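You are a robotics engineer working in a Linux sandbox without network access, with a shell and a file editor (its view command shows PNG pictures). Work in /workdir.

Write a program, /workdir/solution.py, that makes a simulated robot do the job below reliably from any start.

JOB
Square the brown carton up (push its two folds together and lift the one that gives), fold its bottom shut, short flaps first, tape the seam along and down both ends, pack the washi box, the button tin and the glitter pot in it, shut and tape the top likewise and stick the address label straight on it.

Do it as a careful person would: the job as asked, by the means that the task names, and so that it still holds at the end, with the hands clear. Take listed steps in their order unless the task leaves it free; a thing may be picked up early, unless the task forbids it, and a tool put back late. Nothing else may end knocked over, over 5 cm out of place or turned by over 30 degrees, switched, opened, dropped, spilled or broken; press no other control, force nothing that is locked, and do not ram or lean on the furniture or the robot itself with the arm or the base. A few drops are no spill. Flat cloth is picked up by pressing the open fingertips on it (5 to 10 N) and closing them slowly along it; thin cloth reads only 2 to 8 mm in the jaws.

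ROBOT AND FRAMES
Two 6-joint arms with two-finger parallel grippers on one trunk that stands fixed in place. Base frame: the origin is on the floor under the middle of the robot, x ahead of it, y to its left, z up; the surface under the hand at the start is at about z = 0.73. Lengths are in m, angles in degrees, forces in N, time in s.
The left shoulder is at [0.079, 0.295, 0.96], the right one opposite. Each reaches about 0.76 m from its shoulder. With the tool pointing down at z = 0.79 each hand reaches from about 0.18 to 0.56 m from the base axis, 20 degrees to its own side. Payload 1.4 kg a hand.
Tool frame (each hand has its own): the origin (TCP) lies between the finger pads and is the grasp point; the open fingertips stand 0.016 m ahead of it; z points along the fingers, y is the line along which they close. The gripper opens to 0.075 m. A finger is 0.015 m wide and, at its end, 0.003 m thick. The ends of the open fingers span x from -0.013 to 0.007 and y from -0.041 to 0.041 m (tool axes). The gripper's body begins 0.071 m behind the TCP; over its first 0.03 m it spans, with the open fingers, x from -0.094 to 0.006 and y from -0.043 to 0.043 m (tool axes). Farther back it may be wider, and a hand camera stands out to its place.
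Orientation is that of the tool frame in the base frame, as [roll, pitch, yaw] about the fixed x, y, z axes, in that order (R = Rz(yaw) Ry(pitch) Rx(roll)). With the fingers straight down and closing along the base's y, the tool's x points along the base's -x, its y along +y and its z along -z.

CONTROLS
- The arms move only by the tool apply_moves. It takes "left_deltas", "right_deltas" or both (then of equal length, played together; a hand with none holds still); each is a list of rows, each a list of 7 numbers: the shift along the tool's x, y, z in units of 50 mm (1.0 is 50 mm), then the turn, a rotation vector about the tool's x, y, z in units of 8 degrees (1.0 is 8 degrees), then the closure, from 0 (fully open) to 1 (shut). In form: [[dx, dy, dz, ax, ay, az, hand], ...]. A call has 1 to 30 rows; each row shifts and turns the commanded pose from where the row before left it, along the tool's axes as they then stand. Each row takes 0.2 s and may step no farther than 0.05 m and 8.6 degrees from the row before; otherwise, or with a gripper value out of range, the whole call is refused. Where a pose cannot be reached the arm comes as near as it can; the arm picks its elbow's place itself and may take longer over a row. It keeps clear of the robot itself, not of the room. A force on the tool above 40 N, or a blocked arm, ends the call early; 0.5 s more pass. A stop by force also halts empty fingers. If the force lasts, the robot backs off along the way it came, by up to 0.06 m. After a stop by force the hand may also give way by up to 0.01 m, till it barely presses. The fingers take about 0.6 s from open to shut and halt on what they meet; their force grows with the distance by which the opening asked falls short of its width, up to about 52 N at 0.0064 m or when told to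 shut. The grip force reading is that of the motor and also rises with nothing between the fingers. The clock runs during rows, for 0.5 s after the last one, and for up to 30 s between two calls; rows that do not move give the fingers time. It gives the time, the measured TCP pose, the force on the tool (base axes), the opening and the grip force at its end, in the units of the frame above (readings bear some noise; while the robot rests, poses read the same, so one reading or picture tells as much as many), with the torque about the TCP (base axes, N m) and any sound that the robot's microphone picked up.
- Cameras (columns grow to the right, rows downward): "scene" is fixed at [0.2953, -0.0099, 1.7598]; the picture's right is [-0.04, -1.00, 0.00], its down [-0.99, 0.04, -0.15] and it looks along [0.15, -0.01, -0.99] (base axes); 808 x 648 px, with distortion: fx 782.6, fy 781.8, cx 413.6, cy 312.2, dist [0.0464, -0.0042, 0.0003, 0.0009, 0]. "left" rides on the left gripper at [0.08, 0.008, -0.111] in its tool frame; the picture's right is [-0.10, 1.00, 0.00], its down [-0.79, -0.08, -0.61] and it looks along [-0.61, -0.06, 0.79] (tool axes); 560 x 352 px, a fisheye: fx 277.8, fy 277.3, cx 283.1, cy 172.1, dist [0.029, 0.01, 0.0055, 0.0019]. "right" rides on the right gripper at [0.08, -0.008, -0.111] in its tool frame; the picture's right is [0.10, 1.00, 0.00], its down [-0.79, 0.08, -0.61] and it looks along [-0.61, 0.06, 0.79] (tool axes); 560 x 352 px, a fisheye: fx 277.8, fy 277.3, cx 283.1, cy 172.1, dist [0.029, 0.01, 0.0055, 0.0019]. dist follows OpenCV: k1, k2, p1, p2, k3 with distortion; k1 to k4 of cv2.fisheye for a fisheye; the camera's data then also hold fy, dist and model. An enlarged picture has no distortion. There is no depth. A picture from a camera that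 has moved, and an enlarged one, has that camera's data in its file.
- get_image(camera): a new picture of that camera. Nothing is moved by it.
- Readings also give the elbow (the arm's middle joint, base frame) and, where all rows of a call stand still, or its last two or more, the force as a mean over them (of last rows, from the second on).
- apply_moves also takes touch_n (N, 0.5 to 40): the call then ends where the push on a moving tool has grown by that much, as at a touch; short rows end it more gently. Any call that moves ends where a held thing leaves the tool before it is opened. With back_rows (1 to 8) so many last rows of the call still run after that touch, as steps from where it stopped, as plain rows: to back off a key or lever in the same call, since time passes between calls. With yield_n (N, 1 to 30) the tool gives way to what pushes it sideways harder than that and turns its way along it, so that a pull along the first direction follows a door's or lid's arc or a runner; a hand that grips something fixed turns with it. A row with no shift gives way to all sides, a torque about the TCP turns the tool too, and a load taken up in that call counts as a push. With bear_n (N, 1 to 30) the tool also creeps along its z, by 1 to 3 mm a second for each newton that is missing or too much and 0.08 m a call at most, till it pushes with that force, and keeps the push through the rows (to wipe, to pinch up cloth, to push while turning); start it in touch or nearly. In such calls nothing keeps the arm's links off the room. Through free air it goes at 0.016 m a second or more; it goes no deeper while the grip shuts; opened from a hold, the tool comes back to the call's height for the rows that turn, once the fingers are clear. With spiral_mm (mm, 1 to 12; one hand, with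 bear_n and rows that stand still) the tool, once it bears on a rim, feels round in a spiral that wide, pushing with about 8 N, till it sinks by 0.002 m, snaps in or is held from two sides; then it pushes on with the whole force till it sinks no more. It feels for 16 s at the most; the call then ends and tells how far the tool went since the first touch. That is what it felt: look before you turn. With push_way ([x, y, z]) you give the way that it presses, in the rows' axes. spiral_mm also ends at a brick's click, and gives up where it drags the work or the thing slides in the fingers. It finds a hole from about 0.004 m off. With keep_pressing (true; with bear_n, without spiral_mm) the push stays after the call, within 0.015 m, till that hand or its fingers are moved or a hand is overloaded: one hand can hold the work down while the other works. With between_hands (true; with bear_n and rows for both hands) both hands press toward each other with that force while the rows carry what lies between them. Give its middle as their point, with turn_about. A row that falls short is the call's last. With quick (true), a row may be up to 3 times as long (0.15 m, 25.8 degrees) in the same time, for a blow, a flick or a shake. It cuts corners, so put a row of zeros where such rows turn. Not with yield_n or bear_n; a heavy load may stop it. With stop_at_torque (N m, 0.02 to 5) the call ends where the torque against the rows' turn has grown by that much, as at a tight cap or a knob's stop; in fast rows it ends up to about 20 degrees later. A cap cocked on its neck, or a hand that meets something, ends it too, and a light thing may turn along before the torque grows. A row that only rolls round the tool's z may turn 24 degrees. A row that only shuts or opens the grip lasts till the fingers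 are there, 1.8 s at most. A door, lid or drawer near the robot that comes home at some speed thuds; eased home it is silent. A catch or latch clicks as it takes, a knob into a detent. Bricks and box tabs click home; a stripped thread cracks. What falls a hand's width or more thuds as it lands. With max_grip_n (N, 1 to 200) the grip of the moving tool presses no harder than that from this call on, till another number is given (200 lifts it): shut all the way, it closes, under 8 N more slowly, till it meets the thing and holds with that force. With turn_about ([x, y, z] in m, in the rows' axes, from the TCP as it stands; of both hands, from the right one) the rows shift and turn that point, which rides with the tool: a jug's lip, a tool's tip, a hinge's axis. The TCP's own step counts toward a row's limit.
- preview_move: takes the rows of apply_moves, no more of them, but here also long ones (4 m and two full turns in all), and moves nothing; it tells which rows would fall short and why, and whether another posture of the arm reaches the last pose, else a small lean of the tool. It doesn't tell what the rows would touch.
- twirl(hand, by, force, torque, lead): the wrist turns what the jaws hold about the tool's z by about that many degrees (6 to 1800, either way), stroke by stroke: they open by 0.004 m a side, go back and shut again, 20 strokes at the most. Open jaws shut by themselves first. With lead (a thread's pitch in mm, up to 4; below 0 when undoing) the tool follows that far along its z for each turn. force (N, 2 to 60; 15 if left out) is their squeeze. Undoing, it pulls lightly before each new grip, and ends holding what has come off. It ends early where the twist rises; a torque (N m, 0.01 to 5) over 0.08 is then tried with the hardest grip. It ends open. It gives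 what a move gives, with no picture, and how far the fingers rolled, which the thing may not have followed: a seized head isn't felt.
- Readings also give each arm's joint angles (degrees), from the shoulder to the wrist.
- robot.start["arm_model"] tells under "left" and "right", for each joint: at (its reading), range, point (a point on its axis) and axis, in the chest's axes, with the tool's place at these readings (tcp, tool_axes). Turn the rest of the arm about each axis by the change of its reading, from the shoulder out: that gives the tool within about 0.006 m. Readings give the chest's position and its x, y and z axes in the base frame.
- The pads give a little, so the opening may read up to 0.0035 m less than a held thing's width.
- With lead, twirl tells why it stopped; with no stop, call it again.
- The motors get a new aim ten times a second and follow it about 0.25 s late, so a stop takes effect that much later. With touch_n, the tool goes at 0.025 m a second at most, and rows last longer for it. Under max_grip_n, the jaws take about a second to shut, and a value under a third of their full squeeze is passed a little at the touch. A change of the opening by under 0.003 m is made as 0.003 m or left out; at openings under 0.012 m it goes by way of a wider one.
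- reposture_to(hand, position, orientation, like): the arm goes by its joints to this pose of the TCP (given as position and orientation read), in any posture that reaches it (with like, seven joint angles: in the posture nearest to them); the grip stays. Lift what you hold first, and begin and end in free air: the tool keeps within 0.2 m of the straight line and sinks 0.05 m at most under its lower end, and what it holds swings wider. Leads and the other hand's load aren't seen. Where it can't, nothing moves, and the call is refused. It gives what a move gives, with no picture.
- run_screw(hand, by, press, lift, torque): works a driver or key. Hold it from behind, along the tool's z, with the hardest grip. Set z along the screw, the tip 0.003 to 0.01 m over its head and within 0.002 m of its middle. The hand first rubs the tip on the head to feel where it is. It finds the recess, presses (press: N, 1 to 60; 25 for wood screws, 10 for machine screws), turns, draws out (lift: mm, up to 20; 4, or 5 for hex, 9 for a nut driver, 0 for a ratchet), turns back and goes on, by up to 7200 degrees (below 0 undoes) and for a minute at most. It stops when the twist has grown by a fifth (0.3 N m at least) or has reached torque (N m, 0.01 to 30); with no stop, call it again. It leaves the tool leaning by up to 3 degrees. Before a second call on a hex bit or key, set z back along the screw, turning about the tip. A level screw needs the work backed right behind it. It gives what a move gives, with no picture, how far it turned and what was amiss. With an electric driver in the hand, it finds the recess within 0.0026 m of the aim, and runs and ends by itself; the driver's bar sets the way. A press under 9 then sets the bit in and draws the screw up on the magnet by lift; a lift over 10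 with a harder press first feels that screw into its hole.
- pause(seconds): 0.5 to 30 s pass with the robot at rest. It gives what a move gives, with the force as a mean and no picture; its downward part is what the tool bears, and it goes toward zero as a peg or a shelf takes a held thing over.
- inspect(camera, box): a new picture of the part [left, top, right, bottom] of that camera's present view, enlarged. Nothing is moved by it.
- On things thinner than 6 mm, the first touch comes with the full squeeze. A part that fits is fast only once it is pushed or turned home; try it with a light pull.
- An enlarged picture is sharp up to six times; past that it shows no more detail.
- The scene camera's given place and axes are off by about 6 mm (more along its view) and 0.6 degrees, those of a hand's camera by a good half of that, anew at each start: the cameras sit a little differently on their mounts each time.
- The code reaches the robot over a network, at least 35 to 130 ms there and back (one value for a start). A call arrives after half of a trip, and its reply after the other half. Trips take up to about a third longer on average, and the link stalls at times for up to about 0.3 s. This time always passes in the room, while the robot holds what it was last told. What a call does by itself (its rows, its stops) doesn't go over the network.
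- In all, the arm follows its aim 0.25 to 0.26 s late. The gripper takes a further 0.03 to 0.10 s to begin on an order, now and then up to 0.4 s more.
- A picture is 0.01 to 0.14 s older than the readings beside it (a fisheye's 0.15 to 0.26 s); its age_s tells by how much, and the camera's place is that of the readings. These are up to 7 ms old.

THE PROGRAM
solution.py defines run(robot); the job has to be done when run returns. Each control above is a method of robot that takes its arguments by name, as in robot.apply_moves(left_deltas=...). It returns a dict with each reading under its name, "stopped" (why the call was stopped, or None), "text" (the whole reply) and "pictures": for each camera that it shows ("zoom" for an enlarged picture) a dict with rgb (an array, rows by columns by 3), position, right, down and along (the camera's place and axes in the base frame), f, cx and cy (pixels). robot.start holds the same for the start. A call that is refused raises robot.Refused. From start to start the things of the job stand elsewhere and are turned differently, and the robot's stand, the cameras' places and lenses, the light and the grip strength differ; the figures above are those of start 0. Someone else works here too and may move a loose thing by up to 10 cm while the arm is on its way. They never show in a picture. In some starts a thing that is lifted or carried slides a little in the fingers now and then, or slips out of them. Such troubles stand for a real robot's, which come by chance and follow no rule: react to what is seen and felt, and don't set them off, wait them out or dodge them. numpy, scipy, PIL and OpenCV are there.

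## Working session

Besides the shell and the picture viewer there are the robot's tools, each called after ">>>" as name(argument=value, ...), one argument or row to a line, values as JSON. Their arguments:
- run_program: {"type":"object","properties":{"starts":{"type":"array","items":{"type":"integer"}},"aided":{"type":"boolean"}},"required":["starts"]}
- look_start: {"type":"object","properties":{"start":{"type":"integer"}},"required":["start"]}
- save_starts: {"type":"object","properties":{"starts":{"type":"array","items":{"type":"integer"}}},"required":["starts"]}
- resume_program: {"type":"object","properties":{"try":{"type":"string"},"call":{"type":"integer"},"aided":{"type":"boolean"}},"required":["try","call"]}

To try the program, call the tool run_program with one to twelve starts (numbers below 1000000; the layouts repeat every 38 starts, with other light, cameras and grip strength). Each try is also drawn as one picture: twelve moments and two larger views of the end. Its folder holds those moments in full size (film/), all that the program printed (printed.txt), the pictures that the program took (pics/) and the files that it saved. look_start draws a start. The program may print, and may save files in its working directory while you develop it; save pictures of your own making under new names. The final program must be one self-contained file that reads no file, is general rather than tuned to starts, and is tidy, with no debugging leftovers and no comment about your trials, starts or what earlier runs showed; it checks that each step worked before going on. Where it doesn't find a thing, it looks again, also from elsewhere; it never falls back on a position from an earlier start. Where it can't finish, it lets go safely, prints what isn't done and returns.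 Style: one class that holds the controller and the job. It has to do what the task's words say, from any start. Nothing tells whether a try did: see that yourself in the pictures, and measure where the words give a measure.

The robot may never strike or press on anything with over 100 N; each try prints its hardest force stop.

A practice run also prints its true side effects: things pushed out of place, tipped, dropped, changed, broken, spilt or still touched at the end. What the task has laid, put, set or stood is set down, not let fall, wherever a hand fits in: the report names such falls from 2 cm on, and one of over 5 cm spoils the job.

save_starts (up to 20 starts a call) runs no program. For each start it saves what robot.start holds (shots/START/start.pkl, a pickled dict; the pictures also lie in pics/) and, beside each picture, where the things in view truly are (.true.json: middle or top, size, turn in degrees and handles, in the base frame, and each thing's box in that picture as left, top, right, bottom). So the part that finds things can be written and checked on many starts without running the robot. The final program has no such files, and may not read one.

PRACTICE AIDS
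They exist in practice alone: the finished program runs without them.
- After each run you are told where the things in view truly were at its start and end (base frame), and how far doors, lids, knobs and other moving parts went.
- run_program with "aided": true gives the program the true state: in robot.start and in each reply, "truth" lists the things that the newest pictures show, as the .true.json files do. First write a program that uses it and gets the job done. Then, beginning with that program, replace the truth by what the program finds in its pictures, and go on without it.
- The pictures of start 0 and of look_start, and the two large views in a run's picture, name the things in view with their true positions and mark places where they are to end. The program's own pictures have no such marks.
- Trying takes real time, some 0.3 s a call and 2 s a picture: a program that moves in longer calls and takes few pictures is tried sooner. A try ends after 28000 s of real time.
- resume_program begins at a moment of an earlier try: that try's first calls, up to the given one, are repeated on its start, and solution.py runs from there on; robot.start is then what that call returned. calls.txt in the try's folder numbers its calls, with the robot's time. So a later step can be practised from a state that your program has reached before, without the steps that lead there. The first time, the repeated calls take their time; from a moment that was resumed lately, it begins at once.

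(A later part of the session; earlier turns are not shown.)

```bash
cd /workdir && cat src/70_label.py; cat dev/wrap.py
```

```text
    # The label

    def pinch(self, middle, yaw, way, tilt, shift):
        """The pose that holds a label by its free end, which points toward yaw - 90, shifted in the label's axes."""
        frame = turn(Z, yaw)
        axes = frame @ turn(Y, -way.slope * np.sign(way.side)) @ turn(X, -tilt) @ turn(Z, way.side) @ axes_from(Y, way.flip * X)
        return tip(middle + frame @ (shift + [0.018 * sin(way.side), -0.041 - 0.007 * abs(sin(way.side)), 0]), axes)

    def peeling(self, way):
        """Poses above the label's free end, before it, on it, and on the way off the feeder."""
        back = -0.04 * turn(Z, 0.7 * way.side) @ Y
        return [self.pinch(*self.label, way, way.tilt, shift) for shift in (
            back + 0.09 * Z, back, 0 * Z, 0.02 * Z - 0.004 * Y, 0.05 * Z - 0.012 * Y, 0.1 * Z - 0.02 * Y)]

    def laying(self, middle, yaw, way):
        """Poses that lower the drooping label till its far half lies flat."""
        way = way._replace(slope=6 * (abs(way.side) > 45))
        return [self.pinch(middle, yaw, way, tilt, back * Y + up * Z) for back, up, tilt in (
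            (0.02, 0.11, 15), (0.018, 0.06, 15), (0.012, 0.04, 20), (0.005, 0.022, 28), (0, 0.009, 33))]

    def plan_laying(self, way, place):
        """Cost, yaw and side of the seam of the best way to lay the label on the carton at a place, and the pinning hand's roll."""
        other, choices = HANDS[way.hand == 'left'], [(np.inf,)]
        for yaw, flap in product(self.yaw + np.arange(0, 360, 10), (np.sign(way.side),) if abs(way.side) > 25 else (1, -1)):
            middle = np.r_[place[:2], UPRIGHT] + flap * LABEL_OFFSET * turn(Z, yaw) @ X
            poses = self.laying(middle, yaw, way)
            reach = min(margin(way.hand, *pose) for pose in poses[::2])
            if reach > 9 and SIDE[way.hand] * poses[-1][1][1, 2] < -0.3 and clearance(*poses[-1], self.others('carton')) > 0.02:
                room, roll = max((gap(poses[-1], pressing(other, middle + 0.035 * turn(Z, yaw) @ Y, roll)), roll) for roll in (-70, 0, 70))
                if room > 0.01:
                    choices.append((abs(wrap(yaw - self.yaw, 180)) / 10 - min(reach, 25) / 2, yaw, flap, roll))
        return min(choices)

    def plan_label(self):
        """The way in which to pinch the label, the carton's place meanwhile, and how to lay the label there."""
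        takes = []
        for way in map(Pinch._make, product(HANDS, range(-100, 101, 10), (0, 8, 16), range(0, 61, 10), (1, -1))):
            if abs(way.side) < 25 or way.flip == np.sign(way.side):
                reach = min(margin(way.hand, *pose) for pose in self.peeling(way)[1:4])
                if reach > 3:
                    takes.append((0.4 * abs(way.side) + abs(way.tilt - 18) + 2 * way.slope - 2 * min(reach, 12), way))
        for (_, way), y in product(sorted(takes), (self.place[1], -0.25, -0.32, -0.38)):
            place = np.array([self.place[0], y, TABLE])
            blocks = Block(place + WALL * Z, 0, (0.3, 0.3, WALL)), self.things['leaflet'], self.things['wall']
            if min(clearance(*pose, blocks) for pose in self.peeling(way)[1:3]) > 0.015:
                cost, *laying = self.plan_laying(way, place)
                if laying:
                    return way, place, laying
        raise RuntimeError('the label is out of reach')

    def peel_label(self, way):
        poses = self.peeling(way)
        self.closure[way.hand] = 0.47
        self.travel(way.hand, *poses[0])
        self.move(0.02, **{way.hand: poses[1]})
        self.trim(way.hand)
        self.trim(way.hand)
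        self.move(0.008, **{way.hand: poses[2]})
        self.grip(**{way.hand: SHUT})
        self.move(0.008, **{way.hand: poses[3:]})

    def lay_label(self, way, yaw, flap, roll):
        """Lays the label on a long flap, straightens it, pins it with the other hand and lets go."""
        hand, other, yaw = way.hand, HANDS[way.hand == 'left'], yaw + wrap(self.yaw - yaw, 180)
        frame = turn(Z, yaw)
        middle = self.middle + 0.004 * Z + flap * LABEL_OFFSET * frame @ X
        poses = self.laying(middle, yaw, way)
        self.travel(hand, *poses[0])
        self.move(0.015, **{hand: poses[1]})
        self.trim(hand)
        self.move(0.008, **{hand: poses[2:]})
        for _ in range(3):
            seen, turned = fit_label(self.look(middle, 0.3), [middle], yaw) or (middle, yaw)
            if abs(turned - yaw) < 2 and np.linalg.norm(seen - middle) < 0.006:
                break
            position, axes = self.goal[hand]
            back = turn(Z, yaw - turned)
            self.move(0.008, 3, **{hand: (middle + back @ (position - seen), back @ axes)})
        position, axes = pressing(other, middle + 0.035 * frame @ Y, roll)
        self.closure[other] = SHUT
        self.travel(other, position + 0.04 * Z, axes)
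        self.trim(other)
        self.move(0.008, **{other: [(position, axes), (position, axes, -12 * Z)]})
        self.grip(**{hand: 0.85})
        self.shift(0.008, **{hand: frame @ turn(Z, way.side / 2) @ [0, -0.04, 0.012]})
        self.shift(**{hand: frame @ turn(Z, way.side) @ [0, -0.03, 0.08]})
        self.park(hand)
        self.press_label(other, middle, frame, roll)

    def press_label(self, hand, middle, frame, roll):
        """Dabs the label down all over, from its pinned end on."""
        self.lift(0.014, hand)
        dabs = []
        for row, along in enumerate(np.linspace(0.046, -0.046, 6)):
            for across in np.array([-0.024, 0, 0.024]) * (-1) ** row:
                position, axes = pressing(hand, middle + frame @ [across, along, 0], roll)
                dabs += [(position + up * Z, axes, -force * Z) for up, force in ((0.014, 0), (0, 12), (0, 12), (0.014, 0))]
        self.move(0.012, **{hand: dabs})
        self.lift(0.08, hand)

    def labelled(self):
        """Whether the label lies on the carton."""
        self.find_carton()
        for camera in self.views(self.middle):
            seen = fit_label(camera, [self.at(flap * LABEL_OFFSET, 0, 0.004) for flap in (1, -1)], self.yaw)
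            if seen and abs(seen[1] - self.yaw) > 8:
                print('The label lies askew.')
            if seen:
                return True
        return False

    def stick_label(self):
        def attempt():
            self.find_label()
            way, place, (yaw, *laying) = self.plan_label()
            for spot in (self.place, place):
                self.arrange(spot, wrap(yaw - self.yaw, 180))
            self.find_label()
            self.peel_label(way)
            self.lay_label(way, yaw, *laying)

        self.insist('sticking the label on', attempt, self.labelled, 3)

# ---------------------------------------------------------------- dev
import pickle, glob, copy
np.set_printoptions(precision=3,suppress=True,linewidth=220)
Gun.__reduce__=Block.__reduce__=lambda g:(tuple,(list(g),))
class Proxy:
    def __init__(s,robot,dev): s._r=robot;s._d=dev;s.start=robot.start;s.Refused=robot.Refused
    def __getattr__(s,k):
        f=getattr(s._r,k)
        def call(**kw):
            r=f(**kw);s._d.n+=1;s._d.after(k,kw,r);s._d.save();return r
        return call
SKIP={'robot','now','f','sf','n','start'}
class Dev(Packer):
    aided=True
    def __init__(s,robot,run=None,call=0,old=False):
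        s.n=call;ME[:]=[s];s._lf=open('looks.pkl','wb');s.f=open('log.txt','w');s.sf=open('state.pkl','wb');s.truth={};s.watch=True
        for t in robot.start.get('truth',[]): s.truth[t['name']]=t
        Packer.__init__(s,Proxy(robot,s))
        if run:
            f=open(glob.glob(f'/workdir/runs/{run}/state.pkl')[0],'rb');now=s.truth
            if 1:
                try:
                    while True:
                        n,d,r=pickle.load(f)
                        if n==call: s.__dict__.update(d);st=r
                except EOFError: pass
            if hasattr(s,'things'): s.things={n:Block(*q) for n,q in s.things.items()}
            for k in('gun','gun_rest','gun_home'):
                g=getattr(s,k,None)
                if g: setattr(s,k,gun_at(*g[0][:2],*g[1:]))
            s.truth.update(now if type(robot).__name__!='Fake' else {})
            if type(robot).__name__=='Fake': robot.set(s.aim);s.now=dict(robot.r)
    def save(s):
        pickle.dump((s.n,{k:({n:tuple(q) for n,q in v.items()} if k=='things' else v) for k,v in s.__dict__.items() if k not in SKIP and not k.startswith('_') and not callable(v)},{k:v for k,v in s.now.items() if k not in('pictures','text','truth','arm_model')}),s.sf);s.sf.flush()
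    def log(s,*a): print(*a,file=s.f,flush=True)
    def after(s,name,kw,r):
        for t in r.get('truth',[]): s.truth[t['name']]=t
        s._last=r.get('truth',[])
        if name in('get_image','inspect') and not s.fake(): s.note(name,kw,r)
        if name=='reposture_to': return s.log(f'{s.n:3d} {name}',r['text'][:150].replace('\n',' '))
        if name!='apply_moves': return s.log(f'{s.n:3d} {name}',*[v for v in kw.values()])
        import sys
        f=sys._getframe(2)
        while f.f_code.co_name in('play','move','swing','shift','grip','trim','through','lift'): last=f.f_code.co_name;f=f.f_back
        s.now=r
        for h in HANDS:
            if h+'_deltas' not in kw: continue
            p,R=s.pose(h);t=p+R@s.pivot[h];a=s.goal[h]
            s.log(f"{s.n:3d} {r['clock']:.0f} {f.f_code.co_name[:9]}:{last[:2]} {h[0]}",np.round(t*1000).astype(int),'e',np.round((t-a[0]-a[1]@s.pivot[h])*1000).astype(int),np.round(turn_vector(R@a[1].T)).astype(int),'F',np.round(r[h+'_contact_force']).astype(int),'o',round(r[h+'_opening']*1000),'m',round(margin(h,*s.aim[h])),r['stopped'] or '',*[f'{k[:70]}:{str(v)[:90]}' for k,v in r.items() if k not in('stopped','text','clock','truth','pictures','arm_model') and not k.startswith(('left_','right_','chest')) and 'allow' not in k and 'so far' not in k])
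        if s.watch and 'truth' in r: s.angles()
    def angles(s):
        T=s.truth;n=lambda k:round(T.get('brown carton '+k,{}).get('now',-999));t=T.get('brown carton',{})
        line=' '.join(map(str,['      wall',n('left wall'),'B',[n(k+' bottom flap') for k in('left','right','front','back')],'T',[n(k+' top flap') for k in('left','right','front','back')],T.get('brown carton inside',{}).get('top'),t.get('yaw'),t.get('tilt')])).replace(', ',',')
        if line!=getattr(s,'_line',''): s.log(line);s._line=line
    def fake(s): return type(s.robot._r).__name__=='Fake'
    def note(s,name,kw,r):
        import sys
        f=sys._getframe(2);names=[]
        while f and len(names)<6: names.append(f.f_code.co_name);f=f.f_back
        names=[n for n in names if n not in('look','glance','call','after','<lambda>','views','search')]
        pickle.dump(dict(n=s.n,by=names,cam=kw.get('camera'),kind=name,truth=r.get('truth'),all=copy.deepcopy(s.truth),pose={h:s.pose(h) for h in HANDS},opening={h:s.now[h+'_opening'] for h in HANDS},
            **{k:getattr(s,k,None) for k in('middle','yaw','place','gun','level','flaps','hold','wood','eye_error','label')},things={n:tuple(q) for n,q in s.things.items()}),s._lf);s._lf.flush()
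    def true_rim(s,z):
        c=[];T={t['name']:t for t in s._last};ref=s.truth['brown carton inside']['top'] if 'brown carton inside' in T else None
        if 'brown carton inside' in T: t=T['brown carton inside'];c=[(np.array(t['top']),t['yaw'])]
        W={n:np.array(t['centre']) for n,t in T.items() if n=='brown carton' or n.startswith('brown') and(n.endswith('wall') or n.endswith('flap'))}
        if ref is None: ref=np.mean(list(W.values()),0)
        for n,t in T.items():
            if n=='brown carton': yaw=t['yaw'];d=0.0817*turn(Z,yaw)@Y
            elif n.startswith('brown') and n.endswith('wall'):
                v=np.array(t['centre'])-t['pivot'];yaw=np.degrees(np.arctan2(v[1],v[0]));d=turn(Z,yaw)@Y*(0.0817 if 'back' in n else 0.1117);yaw+=0 if 'back' in n else 90
            else: continue
            c.append((min((np.array(t['centre'])+k*d for k in(1,-1)),key=lambda p:np.linalg.norm((p-ref)[:2])),yaw))
        if not c:
            for n,t in T.items():
                if n.endswith('flap') and('front' in n or 'back' in n) and t['pivot'][2]>z-0.02:
                    v=np.array(t['centre'])-t['pivot'];d=unit(v*[1,1,0]);c.append((np.array(t['pivot'])+0.0817*d,np.degrees(np.arctan2(d[1],d[0]))+90))
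        y0=c[0][1];return np.r_[np.mean([p for p,_ in c],0)[:2],z],wrap(y0+np.mean([wrap(y-y0,180) for _,y in c])+90,180)
    def seen(s): return {t['name']:t for t in getattr(s,'_last',[])}
    def find_carton(s,*levels):
        if s.fake():
            s.park();c=s.look();first=not hasattr(s,'level');s.level=levels[-1] if levels else s.level;t=s.truth.get('brown carton',{'centre':[.45,-.1],'yaw':-90})
            if s.level==LYING: s.middle,s.yaw=(np.r_[t['centre'][:2],TABLE],t['yaw']+90) if not hasattr(s,'_slid') else (s.place,0)
            else: s.middle=np.r_[(s.place if levels==(LYING,UPENDED) else s.things['carton'].top)[:2],s.level]
            s.shear=90;s.flaps=np.array([60,60,60,60.]) if hasattr(s,'_folded') else np.array([60,60,0,0.])*hasattr(s,'_short');s.things['carton']=carton_block(s.middle,s.yaw,s.shear,s.flaps);return c
        c=Packer.find_carton(s,*levels);T=s.seen();e=''
        try:
            if s.level==LYING: t=T['brown carton'];m,y=np.array(t['centre']),t['yaw']+90
            else: m,y=s.true_rim(s.level)
            e=f'err {mm(s.middle-m)[:2]} {wrap(s.yaw-y,180):.1f}'
        except Exception: pass
        s.log('      carton',{LYING:'L',UPENDED:'B',UPRIGHT:'T'}[s.level],mm(s.middle)[:2],round(s.yaw),round(s.shear),s.flaps.astype(int),e);s.angles();return c
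    def slide_flat(s): Packer.slide_flat(s);s._slid=1
    def fold_long_flaps(s): Packer.fold_long_flaps(s);s._folded=1
    def turn_over(s,*a): Packer.turn_over(s,*a);s.__dict__.pop('_folded',0);s.__dict__.pop('_short',0)
    def fold_short_flaps(s): Packer.fold_short_flaps(s);s._short=1
    def slide(s,place,by):
        a=Packer.slide(s,place,by)
        if s.fake(): s.yaw=wrap(s.yaw+a,180)
        return a
    def calibrate(s):
        Packer.calibrate(s);s.log('      eye',mm(s.eye_error),'edge',s.edge)
        if s.fake(): s.eye_error*=0
    def roll_up_end(s):
        try: return Packer.roll_up_end(s)
        except InterruptedError:
            if s.fake(): return -0.125
            raise
    def insist(s,what,step,*a):
        def st():
            try: step()
            except InterruptedError as e: s.log('      trouble',what,str(e)[:70]);raise
        Packer.insist(s,what,st,*a)
    def half_taped(s):
        COVER.clear();r=Packer.half_taped(s) or s.fake();s.log('      taped',r,COVER,mm(s.track));return r
    def find_label(s):
        if s.fake(): t=s.truth['address label'];s.search=lambda *a:(np.r_[t['centre'][:2],LABEL_HEIGHT],t['yaw'])
        Packer.find_label(s);t=s.seen().get('address label');s.log('      label',mm(s.label[0])[:2],round(s.label[1]),Q,*(('err',mm(s.label[0]-t['centre']),round(wrap(s.label[1]-t['yaw']),1)) if t else ()))
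    def find_thing(s,n):
        if s.fake():
            if not hasattr(s,'place'): t=s.truth[n];s.things[n]=Block(np.r_[t['centre'][:2],MAT+GOODS[n][2]],t['yaw'],GOODS[n])
        else: Packer.find_thing(s,n)
    def is_packed(s,n):
        r=Packer.is_packed(s,n) or s.fake();s.log('      packed',n,r);return r
    def draw_near(s,name):
        s.log('      draw near',name);Packer.draw_near(s,name)
        if s.fake(): print('draw',name);print(mm(s.things[name].top))
    def plan_label(s,*a):
        r=Packer.plan_label(s,*a);t=(r[0][0],*map(int,r[0][1:]),mm(r[1])[:2],np.round(r[2]));s.log('      label plan',*t)
        if s.fake(): print('label',*t)
        return r
    def recover(s): s.log('      recover');Packer.recover(s)
    def go(s,*steps):
        try:
            for k in steps: getattr(s,k)() if isinstance(k,str) else k()
            s.park()
        except (RuntimeError,InterruptedError) as e: print('STOP',str(e)[:100]);s.recover()
        except Exception as e:
            import traceback;s.log(traceback.format_exc());print('CRASH',repr(e)[:150],traceback.extract_tb(e.__traceback__)[-1][1:3])
    def onward(s,first):
        A='prepare open_carton close_bottom turn_carton_over pack_goods close_top stick_label put_gun_back'.split();return A[A.index(first):]
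def resume(robot,cases,cls=None):
    """cases: {(run, call): steps(b)}; picks the one whose time agrees with the start."""
    def off(k): return abs(float([l for l in open(f'/workdir/runs/{k[0]}/calls.txt') if l.split()[0]==str(k[1])][0].split()[1])-robot.start['clock'])
    import os
    k=list(cases)[int(os.environ.get('K',0))] if type(robot).__name__=='Fake' else min(cases,key=off)
    b=(cls or Dev)(robot,*k);v=cases[k];b.go(*(v.split() if isinstance(v,str) else v(b)))
mm=lambda v:np.round(np.array(v)*1000).astype(int)
Q=0;COVER=[];ME=[]
def _wrap():
    g=globals();f0,f1,f2,f3=fit_solids,fit_thing,fit_label,tape_cover
    def solids(*a): r=f0(*a);g['Q']=round(float(r[1]),2);return r
    def thing(c,n,near,reach,*a):
        s=ME[0]
        if s.fake(): return s.things[n]
        b=f1(c,n,near,reach,*a);t=s.seen().get(n);s.log('      thing',n[:6],c.get('model','scene')[:5],b and mm(b.top)[:2],Q,*(('err',b and mm(b.top-t['centre']-GOODS[n][2]/2*Z),b and n[0]=='w' and round(wrap(b.yaw-t['yaw'],180)) or '',t.get('tilt') or '') if t else ()));return b
    def label(c,m,y):
        s=ME[0]
        if s.fake(): return m[0],y
        r=f2(c,m,y);m=m[0];t=s.seen().get('address label');s.log('      LABEL',r and (mm(r[0]-m)[:2],round(r[1]-y,1)),Q,*(('true',mm(t['centre']-m),round(wrap(t['yaw']-y,180),1),t.get('tilt')) if t else ()));return r
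    def held(c,m,y,l,f=fit_held_carton):
        s=ME[0]
        if s.fake(): return m,y
        r=f(c,m,y,l);e=''
        try: t=s.true_rim(l);e=f'err {mm(r[0]-t[0])[:2]} {wrap(r[1]-t[1],180):.1f}'
        except Exception: pass
        s.log('      held',mm(r[0]-m)[:2],round(r[1]-y,1),e);return r
    g['fit_held_carton']=held
    def gun(c,e,f=fit_gun):
        s=ME[0]
        if s.fake(): t=s.truth.get('red tape gun',{});return e if s.gun_home else gun_at(*t['handles'][0][:2],t['yaw']) if 'handles' in t else gun_at(0.456,-0.455,-21)
        r=f(c,e);t=s.seen().get('red tape gun',{})
        s.log('      gun',*((r.stance,mm(r.handle)[:2],round(r.yaw)) if r else ('None',)),*((('err',mm(r.handle-t['handles'][0]),round(wrap(r.yaw-t['yaw']))) if r else ('true',mm(t['handles'][0]),t['yaw']))+(t.get('tilt'),) if 'handles' in t else ()))
        if getattr(s,'cheat',0) and 'handles' in t:
            k=t.get('tilt',0);T=gun_at(*t['handles'][0][:2],t['yaw'],'flat' if k<45 else 'flipped' if k>135 else 'on its nose')
            if not r or np.linalg.norm(r.handle-T.handle)>.04 or abs(wrap(r.yaw-T.yaw))>15 or r.stance[:3]!=T.stance[:3]: s.log('      gun CHEAT');return T
        return r
    g['fit_gun']=gun
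    def cover(c,p): r=f3(c,p);COVER.append(round(float(r),2));return r
    g.update(fit_solids=solids,fit_thing=thing,fit_label=label,tape_cover=cover)
_wrap()
```

```bash
cd /workdir && cat src/16_fit.py
```

```text
CORNERS = np.array([(x, y, z) for x in (1, -1) for y in (1, -1) for z in (1, -1)])
CIRCLE = np.array([(cos(angle), sin(angle), 0) for angle in range(0, 360, 20)])


def cuboid(top, yaw, size):
    return top + ((CORNERS - Z) * size / 2) @ turn(Z, yaw).T


def cylinder(top, radius, height):
    return np.vstack([top + radius * CIRCLE, top + radius * CIRCLE - height * Z])


def panels(eye, centre, axes, shear, upper=(0, 0, 0, 0), lower=0):
    """The carton's walls and flaps in the order in which they cover each other, seen from a point above.

    upper gives the angles of the left, right, near and far flap at one end, lower that of all at the other."""
    across, end = np.array([sin(shear), -cos(shear), 0]), np.array([cos(shear), sin(shear), 0])
    out, half = np.array([end, -end, -X, X]), np.array([0.08 * across, 0.08 * across, 0.11 * Y, 0.11 * Y])
    middle = half[::-1] * [[1], [-1], [-1], [1]] + CARD / 2 * out
    boards = [(middle, half, np.tile(WALL / 2 * Z, (4, 1)), CARD / 2 * out)]
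    for up, fold in ((Z, np.c_[list(upper)]), (-Z, lower)):
        reach = FLAP / 2 * (cos(fold) * up - sin(fold) * out)
        boards.append((middle + np.outer([0.046, 0.046, 0.049, 0.049], up) + reach, 0.98 * half, reach,
                       CARD / 2 * (cos(fold) * out + sin(fold) * up)))
    boards = np.vstack(np.swapaxes(boards, 1, 2)) @ axes.T
    boards = boards[np.argsort(boards[:, 0] @ ((eye - centre) * [1, 1, 5]))]
    return centre + boards[:, :1] + CORNERS @ boards[:, 1:]


def shrunk(camera, factor):
    return dict(camera, tints=cv2.resize(camera['tints'], None, fx=1 / factor, fy=1 / factor, interpolation=cv2.INTER_AREA),
                f=camera['f'] / factor, fy=camera.get('fy', camera['f']) / factor,
                cx=(camera['cx'] + 0.5) / factor - 0.5, cy=(camera['cy'] + 0.5) / factor - 0.5)


def render(camera, parts):
    """An image that shows convex parts, each given by its corners, as their numbers from 1 on."""
    image = np.zeros(camera['tints'].shape[:2], np.uint8)
    pixels = np.int32(16 * project(camera, np.vstack(parts)))
    for number, corners in enumerate(np.split(pixels, np.cumsum([len(part) for part in parts[:-1]], dtype=int)), 1):
        cv2.fillConvexPoly(image, cv2.convexHull(corners), number, shift=4)
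    return image


def above(values, level, width):
    """1 where values lie well above a level, -1 where they lie well below it."""
    return np.clip((values - level) / width, -1, 1)


def climb(score, starts, strides):
    """The values of the highest score, sought from the best of some starts."""
    simplex = max(starts, key=score) + np.vstack([np.zeros(len(strides)), np.diag(strides)])
    return optimize.minimize(lambda trial: -score(trial), simplex[0], method='Nelder-Mead',
                             options={'initial_simplex': simplex, 'maxfev': 20 * len(strides)}).x


def card_scorer(camera, factor, masked, model):
    """A function that tells how well a model of panels agrees with a picture in colour, shading and edges.

    The colour counts neither in deep shadow nor on the masked parts of the room, which are as brown as card."""
    def edges(axis):
        slope = np.diff(cv2.GaussianBlur(light, (0, 0), 0.7), axis=axis)
        return 6 / factor * (cv2.GaussianBlur(np.tanh(abs(slope) / 0.06), (0, 0), 1) - 0.2)

    def score(values):
        parts = model(*values)
        image, normals = render(camera, parts), (parts[:, 0] - parts[:, 1]) / CARD
        upward = normals[:, 2] * np.sign((normals * (camera['position'] - parts[:, 0])).sum(axis=1))
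        shading = cv2.LUT(image, np.resize(np.float32([0, *above(upward, 0.3, 0.3)]), 256))
        return (np.vdot(gain, image > 0) + 0.3 * np.vdot(bright, shading)
                + np.vdot(across, image[:, 1:] != image[:, :-1]) + np.vdot(down, image[1:] != image[:-1]))

    camera = shrunk(camera, factor)
    red, yellow, light = cv2.split(camera['tints'])
    gain = above(red + yellow, np.interp(light, [-1.2, -0.5], [0.03, 0.09]), 0.05) * np.clip(light + 1.9, 0, 1)
    counts = (render(camera, masked) == 0) & (red + yellow < 0.4)
    gain = np.where(ndimage.binary_fill_holes(cv2.blur(gain * counts, (3, 3)) > 0), np.maximum(gain, 0), gain)
    gain = np.where(counts, gain, np.minimum(gain, 0.15)).astype(np.float32)
    bright, down, across = counts * above(light, -0.55, 0.2), edges(0), edges(1)
    return score


def fit_tube(camera, masked, near):
    """Score, middle of the lower long wall, yaw, shear and flap angles of the carton where it lies on its side."""
    def model(x, y, yaw, shear):
        shear = np.clip(shear, 2, 105)
        return panels(camera['position'], np.array([x, y, TABLE + CARD + 0.08 * sin(shear)]), turn(Z, yaw) @ turn(Y, -90), shear)

    rough, fine = (card_scorer(camera, factor, masked, model) for factor in (4, 2))
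    starts = [climb(rough, [(*(near + shift)[:2], yaw, shear) for shift in (0, *0.09 * CIRCLE[::2]) for yaw in (-25, 0, 25)],
                    (0.02, 0.02, 8, 16)) for shear in (2, 45, 90)]
    x, y, yaw, shear = values = climb(fine, starts, (0.005, 0.005, 2, 4))
    shear = np.clip(shear, 2, 105)
    return fine(values), np.array([x, y, TABLE]) + 0.08 * cos(shear) * turn(Z, yaw) @ Y, yaw, shear, np.zeros(4)


def fit_carton(camera, masked, level, near):
    """Score, rim, yaw, shear and flap angles of the carton where it stands."""
    def shear(yaw, ends):
        return 90 + np.clip(ends - yaw, -35, 35) * (level == UPENDED)

    def model(x, y, yaw, ends, *flaps):
        return panels(camera['position'], np.array([x, y, level - WALL / 2]), turn(Z, yaw), shear(yaw, ends), flaps, 90 * (level == UPRIGHT))

    def placed(flaps):
        x, y, yaw = climb(lambda v: rough([*v, v[2], *flaps]), [(*(near[:2] + shift), 0) for shift in (0, *0.08 * CIRCLE[::3, :2])],
                          (0.025, 0.025, 20))
        return max((moved(rough, [(x, y, yaw + sector + by, yaw + sector + by) for by in (-15, 0, 15)], flaps, 0.008)
                    for sector in (0, 45, 90, 135)), key=rough)

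    def moved(score, starts, flaps, stride):
        return np.r_[climb(lambda v: score([*v, *flaps]), starts, stride * np.array([1, 1, 700, 700])), flaps]

    rough, fine = (card_scorer(camera, factor, masked, model) for factor in (4, 2))
    values = max(map(placed, ((0, 0, 0, 0), (68, 68, -2, -2), (88, 88, 52, 52), (90, 90, 90, 90))), key=rough)
    values = moved(fine, [values[:4]], values[4:], 0.003)
    for flap in range(7, 3, -1):
        other = max((np.r_[values[:flap], angle, values[flap + 1:]] for angle in range(-30 if flap > 5 else -6, 91, 4)), key=fine)
        if fine(other) > fine(values) + 5 * abs(other - values).sum():
            values = other
    x, y, yaw, ends, *_ = values = moved(fine, [values[:4]], values[4:], 0.002)
    flaps = values[[4, 5, 6, 7] if abs(wrap(yaw)) < 90 else [5, 4, 7, 6]]
    return fine(values), np.array([x, y, level + 0.004 * (flaps[2:].min() > 30)]), wrap(yaw, 180), shear(yaw, ends), flaps


def fit_held_carton(camera, middle, yaw, level):
    """Rim and yaw of the shut carton under a hand, which may have shifted it a little."""
    def model(x, y, yaw):
        return panels(camera['position'], np.array([x, y, level - WALL / 2]), turn(Z, yaw), 90, (90,) * 4, 90 * (level == UPRIGHT))

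    starts = [(*(middle + turn(Z, yaw) @ [sway, 0, 0])[:2], yaw) for sway in np.arange(-0.02, 0.025, 0.004)]
    x, y, yaw = climb(card_scorer(camera, 2, [cuboid(middle, yaw, (0, 0, 0))], model), starts, (0.002, 0.002, 1))
    return np.array([x, y, middle[2]]), yaw


def carton_block(middle, yaw, shear, flaps):
    if middle[2] > LYING:
        return Block(middle + FLAP * cos(flaps.min()) * Z, yaw, (2 * HALF_WIDTH + 0.01, 2 * HALF_LENGTH + 0.01, WALL))
    wall = 0.16 * (sin(shear) * Z - cos(shear) * turn(Z, yaw) @ Y)
    return Block(middle + wall * [0.5, 0.5, 1], yaw, (WALL + 2 * FLAP, 2 * HALF_LENGTH + 0.16 * abs(cos(shear)), wall[2]))


def tape_cover(camera, points):
    """In what share of its length a strip of points shows the width of the tape, which is warmer in colour than card."""
    warmth = sample(camera, camera['tints'], points)[..., :2].sum(axis=-1)
    return np.mean((warmth > np.percentile(warmth, 35, axis=0) + 0.1).mean(axis=0) > 0.25)


def hues(camera):
    """For each colour of the job's things, how clearly each pixel shows it, from -1 to 1."""
    red, yellow, light = cv2.split(camera['tints'])
    grey, bright = above(-red - yellow, 0.1, 0.06), above(cv2.morphologyEx(light, cv2.MORPH_CLOSE, np.ones((5, 5))), -0.45, 0.2)
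    return {'washi box': above(np.minimum(yellow - 2 * red, yellow), np.interp(light, [-1.5, -0.5], [0.15, 0.09]), 0.05),
            'button tin': above(-red, 0.27, 0.1),
            'glitter pot': above(np.minimum(red - yellow, -1.3 * yellow), 0.35, 0.15),
            'red': above(np.minimum(red - yellow, 1.5 * red + yellow), 0.2, 0.1),
            'orange': above(np.minimum(yellow, 2 * red), 0.16, 0.07),
            'brown': above(red + yellow, 0.09, 0.05),
            'grey': grey, 'white': np.minimum(grey, bright), 'dark': np.minimum(grey, -bright),
            'glare': np.minimum(above(-red - yellow, 0, 0.05), above(light, 0, 0.1)),
            'hidden': 0.45 * np.minimum(above(-red - yellow, -0.05, 0.06), above(-light, 0.9, 0.3)) - 0.55}


def spots(camera, gain, width, near, reach):
    """The few points, level with a point and within reach of it, round which the gain is highest."""
    points, count = near + grid(*[np.arange(-reach, reach, 0.004)] * 2, 0), int(width / 0.004)
    mean = ndimage.gaussian_filter(np.nan_to_num(sample(camera, gain, points), nan=-1), count / 3, mode='constant', cval=-1)
    peaks = mean == ndimage.maximum_filter(mean, count)
    return points[peaks][np.argsort(-mean[peaks])[:4]]


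def fit_solids(camera, gains, model, starts, strides):
    """The values at which each of a model's parts best covers its gain, and the mean gain under them."""
    def score(values):
        image = render(camera, model(*values))
        return sum(np.vdot(gain, image == number) for number, gain in enumerate(gains, 1))

    values = climb(score, [climb(score, starts, strides)], np.array(strides) / 3)
    return values, score(values) / (np.count_nonzero(render(camera, model(*values))) + 50)


def fit_thing(camera, name, near, reach, inside=False):
    """One of the goods as a block, or None where the picture does not show it within reach of a point.

    Inside the dark carton less of it needs to show, and the pale washi box glares."""
    def model(x, y, yaw=0):
        top = np.array([x, y, near[2]])
        return [cylinder(top, size[0] / 2, size[2]) if rounded else cuboid(top, yaw, size)]

    size, seen = GOODS[name], hues(camera)
    rounded = size[0] == size[1]
    if inside and not rounded:
        seen[name] = np.maximum(seen[name], seen['glare'])
    radius = int(0.4 * size[1] * camera['f'] / np.linalg.norm(camera['position'] - near))
    filled = cv2.morphologyEx(seen[name], cv2.MORPH_CLOSE, cv2.getStructuringElement(cv2.MORPH_ELLIPSE, (2 * radius + 1,) * 2))
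    gain = np.max([filled, 0.45 * seen['white'] - 0.55, seen['hidden']], axis=0)
    spot = spots(camera, filled, size[0], near - size[2] / 2 * Z, reach)[0]
    starts = [(*spot[:2], yaw)[:3 - rounded] for yaw in range(-90, 90, 15)]
    (x, y, *yaw), share = fit_solids(camera, [gain], model, starts, (0.008, 0.008, 10)[:3 - rounded])
    coloured = np.vdot(seen[name] > 0, render(camera, model(x, y, *yaw)).astype(float)) > 80
    return Block(np.array([x, y, near[2]]), sum(yaw), size) if share > (-0.4 if inside else 0.3) and coloured else None


def feeder_parts(middle, yaw):
    """The mat, the feeder and the label on it as blocks, given the middle of the label."""
    return [Block(np.r_[middle[:2], z] + ahead * turn(Z, yaw) @ Y, yaw, size) for ahead, z, size in (
        (-0.072, MAT, (0.17, 0.32, 0)), (0.026, LABEL_HEIGHT, (0.12, 0.118, 0.075)), (0, LABEL_HEIGHT, LABEL))]


def fit_feeder(camera, near):
    """Middle and yaw of the label on its feeder, or None."""
    def model(x, y, yaw):
        return [cuboid(*part) for part in feeder_parts((x, y), yaw)]

    seen, scale = hues(camera), camera['f'] / np.linalg.norm(camera['position'] - near)
    beside_dark = ndimage.maximum_filter(ndimage.minimum_filter(seen['dark'], int(0.008 * scale)), int(0.11 * scale))
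    places = near, *spots(camera, np.minimum(seen['white'], beside_dark), 0.09, near, 0.27)
    (x, y, yaw), share = fit_solids(camera, [0.5 * seen['brown'], seen['dark'], 1.5 * seen['white']], model,
                                    [(x, y, yaw) for x, y, _ in places for yaw in range(-180, 180, 12)], (0.01, 0.01, 6))
    white = np.vdot(seen['white'], render(camera, model(x, y, yaw)) == 3) / (LABEL[0] * LABEL[1] * scale**2)
    return (np.array([x, y, LABEL_HEIGHT]), yaw) if share > 0.33 and white > 0.2 else None


def fit_label(camera, places, yaw):
    """Middle and yaw of the label on the carton, or None. It is sought round the places where it should be."""
    seen, height = hues(camera), places[0][2]
    starts = [(*(place + shift)[:2], yaw + by) for place in places for shift in (0, *0.02 * CIRCLE[::3]) for by in (-12, 0, 12)]
    (x, y, yaw), share = fit_solids(camera, [np.maximum(seen['white'], seen['hidden'])],
                                    lambda x, y, yaw: [cuboid([x, y, height], yaw, LABEL)], starts, (0.006, 0.006, 5))
    return (np.array([x, y, height]), yaw) if share > 0.25 else None


def gun_at(x, y, yaw, stance='flat'):
    return Gun(np.array([x, y, TABLE + STANCES[stance][2]]), wrap(yaw), stance)


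def gun_axes(gun):
    return turn(Z, gun.yaw) @ turn(Y, STANCES[gun.stance][1]) @ turn(X, STANCES[gun.stance][0])


def gun_point(gun, point):
    return gun.handle + gun_axes(gun) @ point


def gun_parts(gun, eye):
    """The space round the gun's handle, its roller, roll, hub and handle, and the plate where it faces the eye."""
    axes = gun_axes(gun)
    side = np.sign((eye - gun.handle) @ axes[:, 2])
    parts = [cuboid(0.017 * Z, 0, (0.15, 0.06, 0.034)), cylinder(ROLLER + 0.024 * Z, ROLLER_RADIUS, 0.048),
             cylinder(GUN_ROLL + 0.024 * Z, ROLL_RADIUS, 0.048), cylinder(GUN_ROLL + 0.024 * side * Z, 0.037, 0),
             cuboid(0.017 * Z, 0, (0.125, HANDLE_WIDTH, 0.034)), GUN_PLATE]
    return [gun.handle + part @ axes.T for part in parts[:5 + (side < 0)]]


def fit_gun(camera, expected):
    """The resting tape gun, or None. It is sought where it is expected and wherever its colours show."""
    def fit(stance):
        starts = [(*(expected.handle + shift)[:2], expected.yaw + by) for shift in (0, *0.02 * CIRCLE[::3]) for by in (-8, 0, 8)]
        anchors = (GUN_ROLL + 0.035 * Y, 0 * Y) if stance == 'flipped' else (GUN_ROLL, GUN_ROLL + 0.03 * X)
        starts += [(*(spot - gun_axes(gun_at(0, 0, yaw, stance)) @ anchor)[:2], yaw)
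                   for spot, anchor, yaw in product(coloured, anchors, range(0, 360, 8))]
        values, share = fit_solids(camera, gains, lambda *trial: gun_parts(gun_at(*trial, stance), camera['position']), starts, (0.01, 0.01, 5))
        image = render(camera, gun_parts(gun_at(*values, stance), camera['position']))
        shown = min(np.count_nonzero((image == number) & (gains[number - 1] > 0)) for number in (3, 5)) > 60
        return shown * share * np.count_nonzero(image), *values, stance

    seen = hues(camera)
    coloured = spots(camera, np.maximum(seen['orange'], seen['red']), 0.08, expected.handle + 0.02 * Z, 0.5)
    orange, red = (np.maximum(seen[hue], seen['hidden']) for hue in ('orange', 'red'))
    gains = [-0.5 * np.maximum(red, 0), 0.2 * np.maximum(orange, seen['grey']), 0.7 * np.maximum(orange, red - 1),
             0.5 * np.maximum(red, orange - 1), red, 0.3 * seen['grey'] - 0.1]
    score, *values = max(map(fit, STANCES))
    return gun_at(*values) if score > 400 else None


def fit_fingers(camera, position, axes):
    """The shift, across the line of sight, from where the shut fingers are read to be to where they show."""
    across = np.array([camera['right'], camera['down']])
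    window = render(camera, [position + FINGERTIP * axes[:, 2] + 0.035 * CIRCLE[:, :2] @ across])
    starts = grid(*[np.arange(-0.024, 0.025, 0.008)] * 2, 0).reshape(-1, 3)[:, :2]
    return fit_solids(camera, [hues(camera)['grey'] * window], lambda *shift: [position + FINGERS @ axes.T + shift @ across],
                      starts, (0.004, 0.004))[0] @ across
```

```bash
cd /workdir && cat dev/sq.py | head -30; python3 dev/sq.py '08[5-9]*' | cut -c1-200; python3 dev/sq.py '09*' | cut -c1-200
```

```text
import re,glob,sys
N=lambda s:[int(x) for x in re.findall(r'-?\d+',s)]
for f in sorted(glob.glob(f'/workdir/runs/{sys.argv[1]}/log.txt')):
    L=open(f).read().split('\n');o=[];pl=None;sl=''
    for i,l in enumerate(L):
        B=[N(b) for b in re.findall(r'\[([^\]]*)\]',l)]
        if 'plant:sh r' in l: pl=B[0][2]
        if 'slide_fla:sh r' in l and not sl: sl=f'drag lag {B[1][:2]}'
        if 'raise_fol:mo r' in l and 'catch_fol' in ''.join(L[i-3:i]) and pl:
            c=[N(b) for b in re.findall(r'\[([^\]]*)\]',[x for x in L[i-3:i] if 'catch_fol' in x][-1])]
            le=[N(b) for b in re.findall(r'\[([^\]]*)\]',L[i-1])]
            w=L[i+1].split()[1] if 'wall' in L[i+1] else '=';w2=L[i+3].split() if 'square_up' in L[i+2] and 'wall' in L[i+3] else None
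            o.append(f"h{c[0][2]-pl} L{le[1][1]} R{B[1][1]} w{w}"+(f">{w2[1]}/{w2[-1]}" if w2 else ''))
    if o: print(f.split('/')[-2].replace('_start','/'),sl,' | '.join(o))
085/0 drag lag [14, 7] h10 L-3 R-2 w45>96/1
085/12 drag lag [0, 15] h4 L-2 R-2 w46
085/13 drag lag [-57, -25] h9 L-2 R-1 w46 | h9 L-1 R3 w48>69/20 | h3 L0 R-3 w56 | h3 L-1 R-5 w54
085/18 drag lag [15, 9] h11 L-2 R-1 w45 | h10 L-4 R4 w48 | h10 L-3 R3 w46 | h5 L-2 R7 w47
085/22 drag lag [10, 7] h10 L-3 R-1 w45>95/1
085/5 drag lag [-38, 30] h10 L-2 R-3 w43
086/12 drag lag [-3, 15] h8 L-7 R-5 w46>95/0
086/13 drag lag [-56, -25] h9 L-6 R-5 w45>98/1
086/31 drag lag [24, 0] h10 L-3 R-2 w44>85/0
086/5 drag lag [-45, 35] h10 L-7 R-6 w44>97/1
087/1 drag lag [-5, 6] h10 L-2 R-1 w45>96/1
087/12 drag lag [2, 14] h4 L-7 R-5 w45>95/0
087/18 drag lag [20, 8] h9 L-3 R-1 w45>95/1
087/26 drag lag [17, 11] h10 L-2 R-2 w45>97/1
087/31 drag lag [26, 2] h3 L0 R-25 w2 | h4 L-3 R-7 w41>84/0
087/7 drag lag [24, 0] h9 L-4 R-3 w45>96/1
089/1 drag lag [-8, 7] h10 L-2 R0 w45>94/1
089/7 drag lag [25, 6] h9 L-8 R-59 w3 | h11 L-7 R-30 w2 | h10 L-3 R-30 w2 | h11 L-2 R-28 w2 | h10 L-12 R-8 w41>82/0
089/9 drag lag [26, -12] h10 L-4 R-3 w45>95/1
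090/0 drag lag [18, 9] h10 L-3 R-2 w45>96/1
090/15 drag lag [6, 0] h9 L-6 R-6 w44>98/1
090/9 drag lag [23, -12] h9 L-2 R-1 w45>94/1
091/0 drag lag [12, 5] h10 L-3 R-2 w45>96/1
091/15 drag lag [3, -1] h7 L-2 R-2 w46>97/2
091/9 drag lag [21, -10] h9 L-2 R-2 w45>95/1
093/9 drag lag [22, -8] h8 L-2 R-4 w44>96/1
095/9  h9 L-5 R2 w47>62/23
097/41 drag lag [26, -6] h11 L-15 R11 w2 | h12 L-16 R13 w2 | h7 L-5 R3 w50>68/22 | h33 L-14 R12 w19
097/61 drag lag [25, -1] h7 L-5 R-52 w2 | h9 L-2 R-47 w3 | h8 L-10 R-2 w45>96/1
097/65 drag lag [23, -5] h5 L-5 R-9 w39>95/0
097/66 drag lag [32, -10] h7 L-3 R-51 w2 | h10 L-2 R-47 w3 | h10 L-3 R-3 w44>88/0
097/68 drag lag [8, 9] h3 L-2 R-1 w44>95/1
097/71 drag lag [20, 3] h11 L-2 R0 w46>98/1
097/73 drag lag [20, 0] h11 L-2 R1 w46>95/1
```

```bash
cd /workdir && grep -n "raise_fol" runs/097_start61/log.txt | head -3; for r in 61 66; do grep -B4 -A3 "raise_fol:mo r" runs/097_start$r/log.txt | cut -c1-150 | head -34; echo; done
```

```text
133:100 132 raise_fol:mo l [446 -87 745] e [ 1 -5 12] [-2  0 -1] F [-1  1  4] o 0 m 67 stopped in row 7 (left hand): the force on the tool passed its limit at 40 N (the readings are from after the stop); the commanded pose is now the measured one stopped in row 7 (left hand):the force on the tool passed its limit at 40 N (the readings are from after the stop); the
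134:100 132 raise_fol:mo r [ 455 -462  738] e [  11  -52 -111] [-2 -3  1] F [ 6 -6  0] o 0 m 11 stopped in row 7 (left hand): the force on the tool passed its limit at 40 N (the readings are from after the stop); the commanded pose is now the measured one stopped in row 7 (left hand):the force on the tool passed its limit at 40 N (the readings are from after the stop); the
176:134 172 raise_fol:mo l [420 -59 742] e [-2 -2  6] [-1  0 -1] F [0 6 8] o 0 m 61 stopped in row 10 (left hand): the force on the tool passed its limit at 40 N (the readings are from after the stop); the commanded pose is now the measured one stopped in row 10 (left hand):the force on the tool passed its limit at 40 N (the readings are from after the stop); the
 98 127 catch_fol:tr r [ 445 -500  743] e [ 1 -2  1] [0 0 0] F [-3  2 -1] o 0 m 15 
 99 130 catch_fol:sh r [ 444 -457  739] e [  0 -18  -3] [-4 -1  2] F [ 5 -9  1] o 0 m 26 
      wall 2 B [0,0,0,0] T [0,0,0,0] [0.407,-0.188,0.814] -90.0 0
100 132 raise_fol:mo l [446 -87 745] e [ 1 -5 12] [-2  0 -1] F [-1  1  4] o 0 m 67 stopped in row 7 (left hand): the force on the tool passed its limi
100 132 raise_fol:mo r [ 455 -462  738] e [  11  -52 -111] [-2 -3  1] F [ 6 -6  0] o 0 m 11 stopped in row 7 (left hand): the force on the tool passed
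      wall 2 B [0,0,0,0] T [0,0,0,0] [0.411,-0.194,0.814] -89.0 0
      trouble squaring the carton stopped in row 7 (left hand): the force on the tool passed its limit a
      recover
--
132 166 catch_fol:tr r [ 433 -483  739] e [2 0 0] [ 0 -1  0] F [-1  0 -2] o 0 m 22 
133 170 catch_fol:sh r [ 432 -433  737] e [  2 -17  -3] [-4 -1  2] F [ 3 -8  1] o 0 m 32 
      wall 2 B [0,0,0,0] T [0,0,0,0] [0.416,-0.165,0.814] -89.0 0
134 172 raise_fol:mo l [420 -59 742] e [-2 -2  6] [-1  0 -1] F [0 6 8] o 0 m 61 stopped in row 10 (left hand): the force on the tool passed its limit 
134 172 raise_fol:mo r [ 448 -434  739] e [  17  -47 -109] [-1 -4  0] F [-3 -1  0] o 0 m 17 stopped in row 10 (left hand): the force on the tool passe
      wall 3 B [0,0,0,0] T [0,0,0,0] [0.421,-0.165,0.814] -87.0 0
      trouble squaring the carton stopped in row 10 (left hand): the force on the tool passed its limit 
      recover
--
166 207 catch_fol:tr r [ 438 -448  740] e [ 1 -1  0] [0 0 0] F [ 6 -4 -2] o 0 m 27 
167 210 catch_fol:sh r [ 435 -421  736] e [ -2 -29  -4] [-6  0  3] F [  1 -12   3] o 0 m 34 
      wall 2 B [-1,0,0,0] T [0,0,0,0] [0.423,-0.155,0.815] -90.0 1
168 215 raise_fol:mo l [435 -45 741] e [  0 -10   8] [-3 -1 -1] F [-6  7  7] o 0 m 43 
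168 215 raise_fol:mo r [ 440 -377  844] e [ 5 -2 -3] [-1 -2  1] F [ 0 -6 -1] o 0 m 18 
      wall 45 B [-1,0,0,0] T [0,0,0,0] [0.425,-0.156,0.815] -89.0 1
169 218 square_up:mo r [ 435 -255  891] e [ 1 -8 -3] [-2 -1  1] F [ 5 -5  4] o 0 m 28 
      wall 96 B [2,0,1,0] T [0,0,0,0] [0.422,-0.159,0.816] -90.0 1

101 138 catch_fol:tr r [ 486 -438  740] e [1 1 0] [0 0 0] F [ 9 -4 -2] o 0 m 10 
102 141 catch_fol:sh r [ 483 -406  737] e [  3 -22  -3] [-5 -1  2] F [  7 -10   1] o 0 m 24 
      wall 2 B [0,0,0,0] T [0,0,0,0] [0.422,-0.138,0.813] -85.0 0
103 143 raise_fol:mo l [455 -29 731] e [ 0 -3 10] [-1  0 -1] F [0 1 2] o 0 m 63 stopped in row 5 (left hand): the force on the tool passed its limit a
103 143 raise_fol:mo r [ 494 -410  739] e [  15  -51 -109] [-4 -3  1] F [ 7 -5  0] o 0 m 8 stopped in row 5 (left hand): the force on the tool passed 
      wall 2 B [0,0,0,0] T [0,0,0,0] [0.425,-0.143,0.815] -84.0 1
      trouble squaring the carton stopped in row 5 (left hand): the force on the tool passed its limit a
      recover
--
138 183 catch_fol:tr r [ 475 -427  740] e [ 2  0 -1] [0 0 0] F [ 0  0 -2] o 0 m 17 
139 187 catch_fol:sh r [ 470 -385  739] e [  5 -24  -1] [-6 -1  1] F [ 4 -9  0] o 0 m 29 
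      wall 2 B [0,0,0,0] T [0,0,0,0] [0.425,-0.117,0.814] -85.0 0
140 189 raise_fol:mo l [422  -8 731] e [-2 -2  7] [ 0  0 -1] F [-3  4  9] o 0 m 53 stopped in row 7 (left hand): the force on the tool passed its limi
140 189 raise_fol:mo r [ 483 -386  742] e [  18  -47 -106] [-1 -2 -1] F [ 5 -3 -1] o 0 m 12 stopped in row 7 (left hand): the force on the tool passed
      wall 3 B [0,0,0,0] T [0,0,0,0] [0.429,-0.117,0.814] -83.0 0
      trouble squaring the carton stopped in row 7 (left hand): the force on the tool passed its limit a
      recover
--
175 230 catch_fol:tr r [ 505 -398  741] e [0 1 0] [0 0 0] F [10 -3 -2] o 0 m 11 
176 233 catch_fol:sh r [ 502 -365  739] e [  4 -21  -2] [-5 -1  1] F [ 6 -9  3] o 0 m 26 
      wall 2 B [0,0,0,0] T [0,0,0,0] [0.426,-0.103,0.814] -82.0 0
177 238 raise_fol:mo l [456  10 730] e [ 1 -3  6] [-1  0  0] F [-8  8 15] o 0 m 58 
177 238 raise_fol:mo r [ 503 -322  847] e [ 6 -3 -2] [-1 -2  0] F [ 7 -6  1] o 0 m 10 
      wall 44 B [0,0,0,0] T [0,0,0,0] [0.43,-0.106,0.813] -81.0 0
178 241 square_up:mo r [ 481 -216  895] e [  2 -23   0] [-5 -1  0] F [  2 -13  18] o 0 m 20 
      wall 88 B [0,0,0,0] T [0,0,0,0] [0.43,-0.108,0.814] -83.0 0
```

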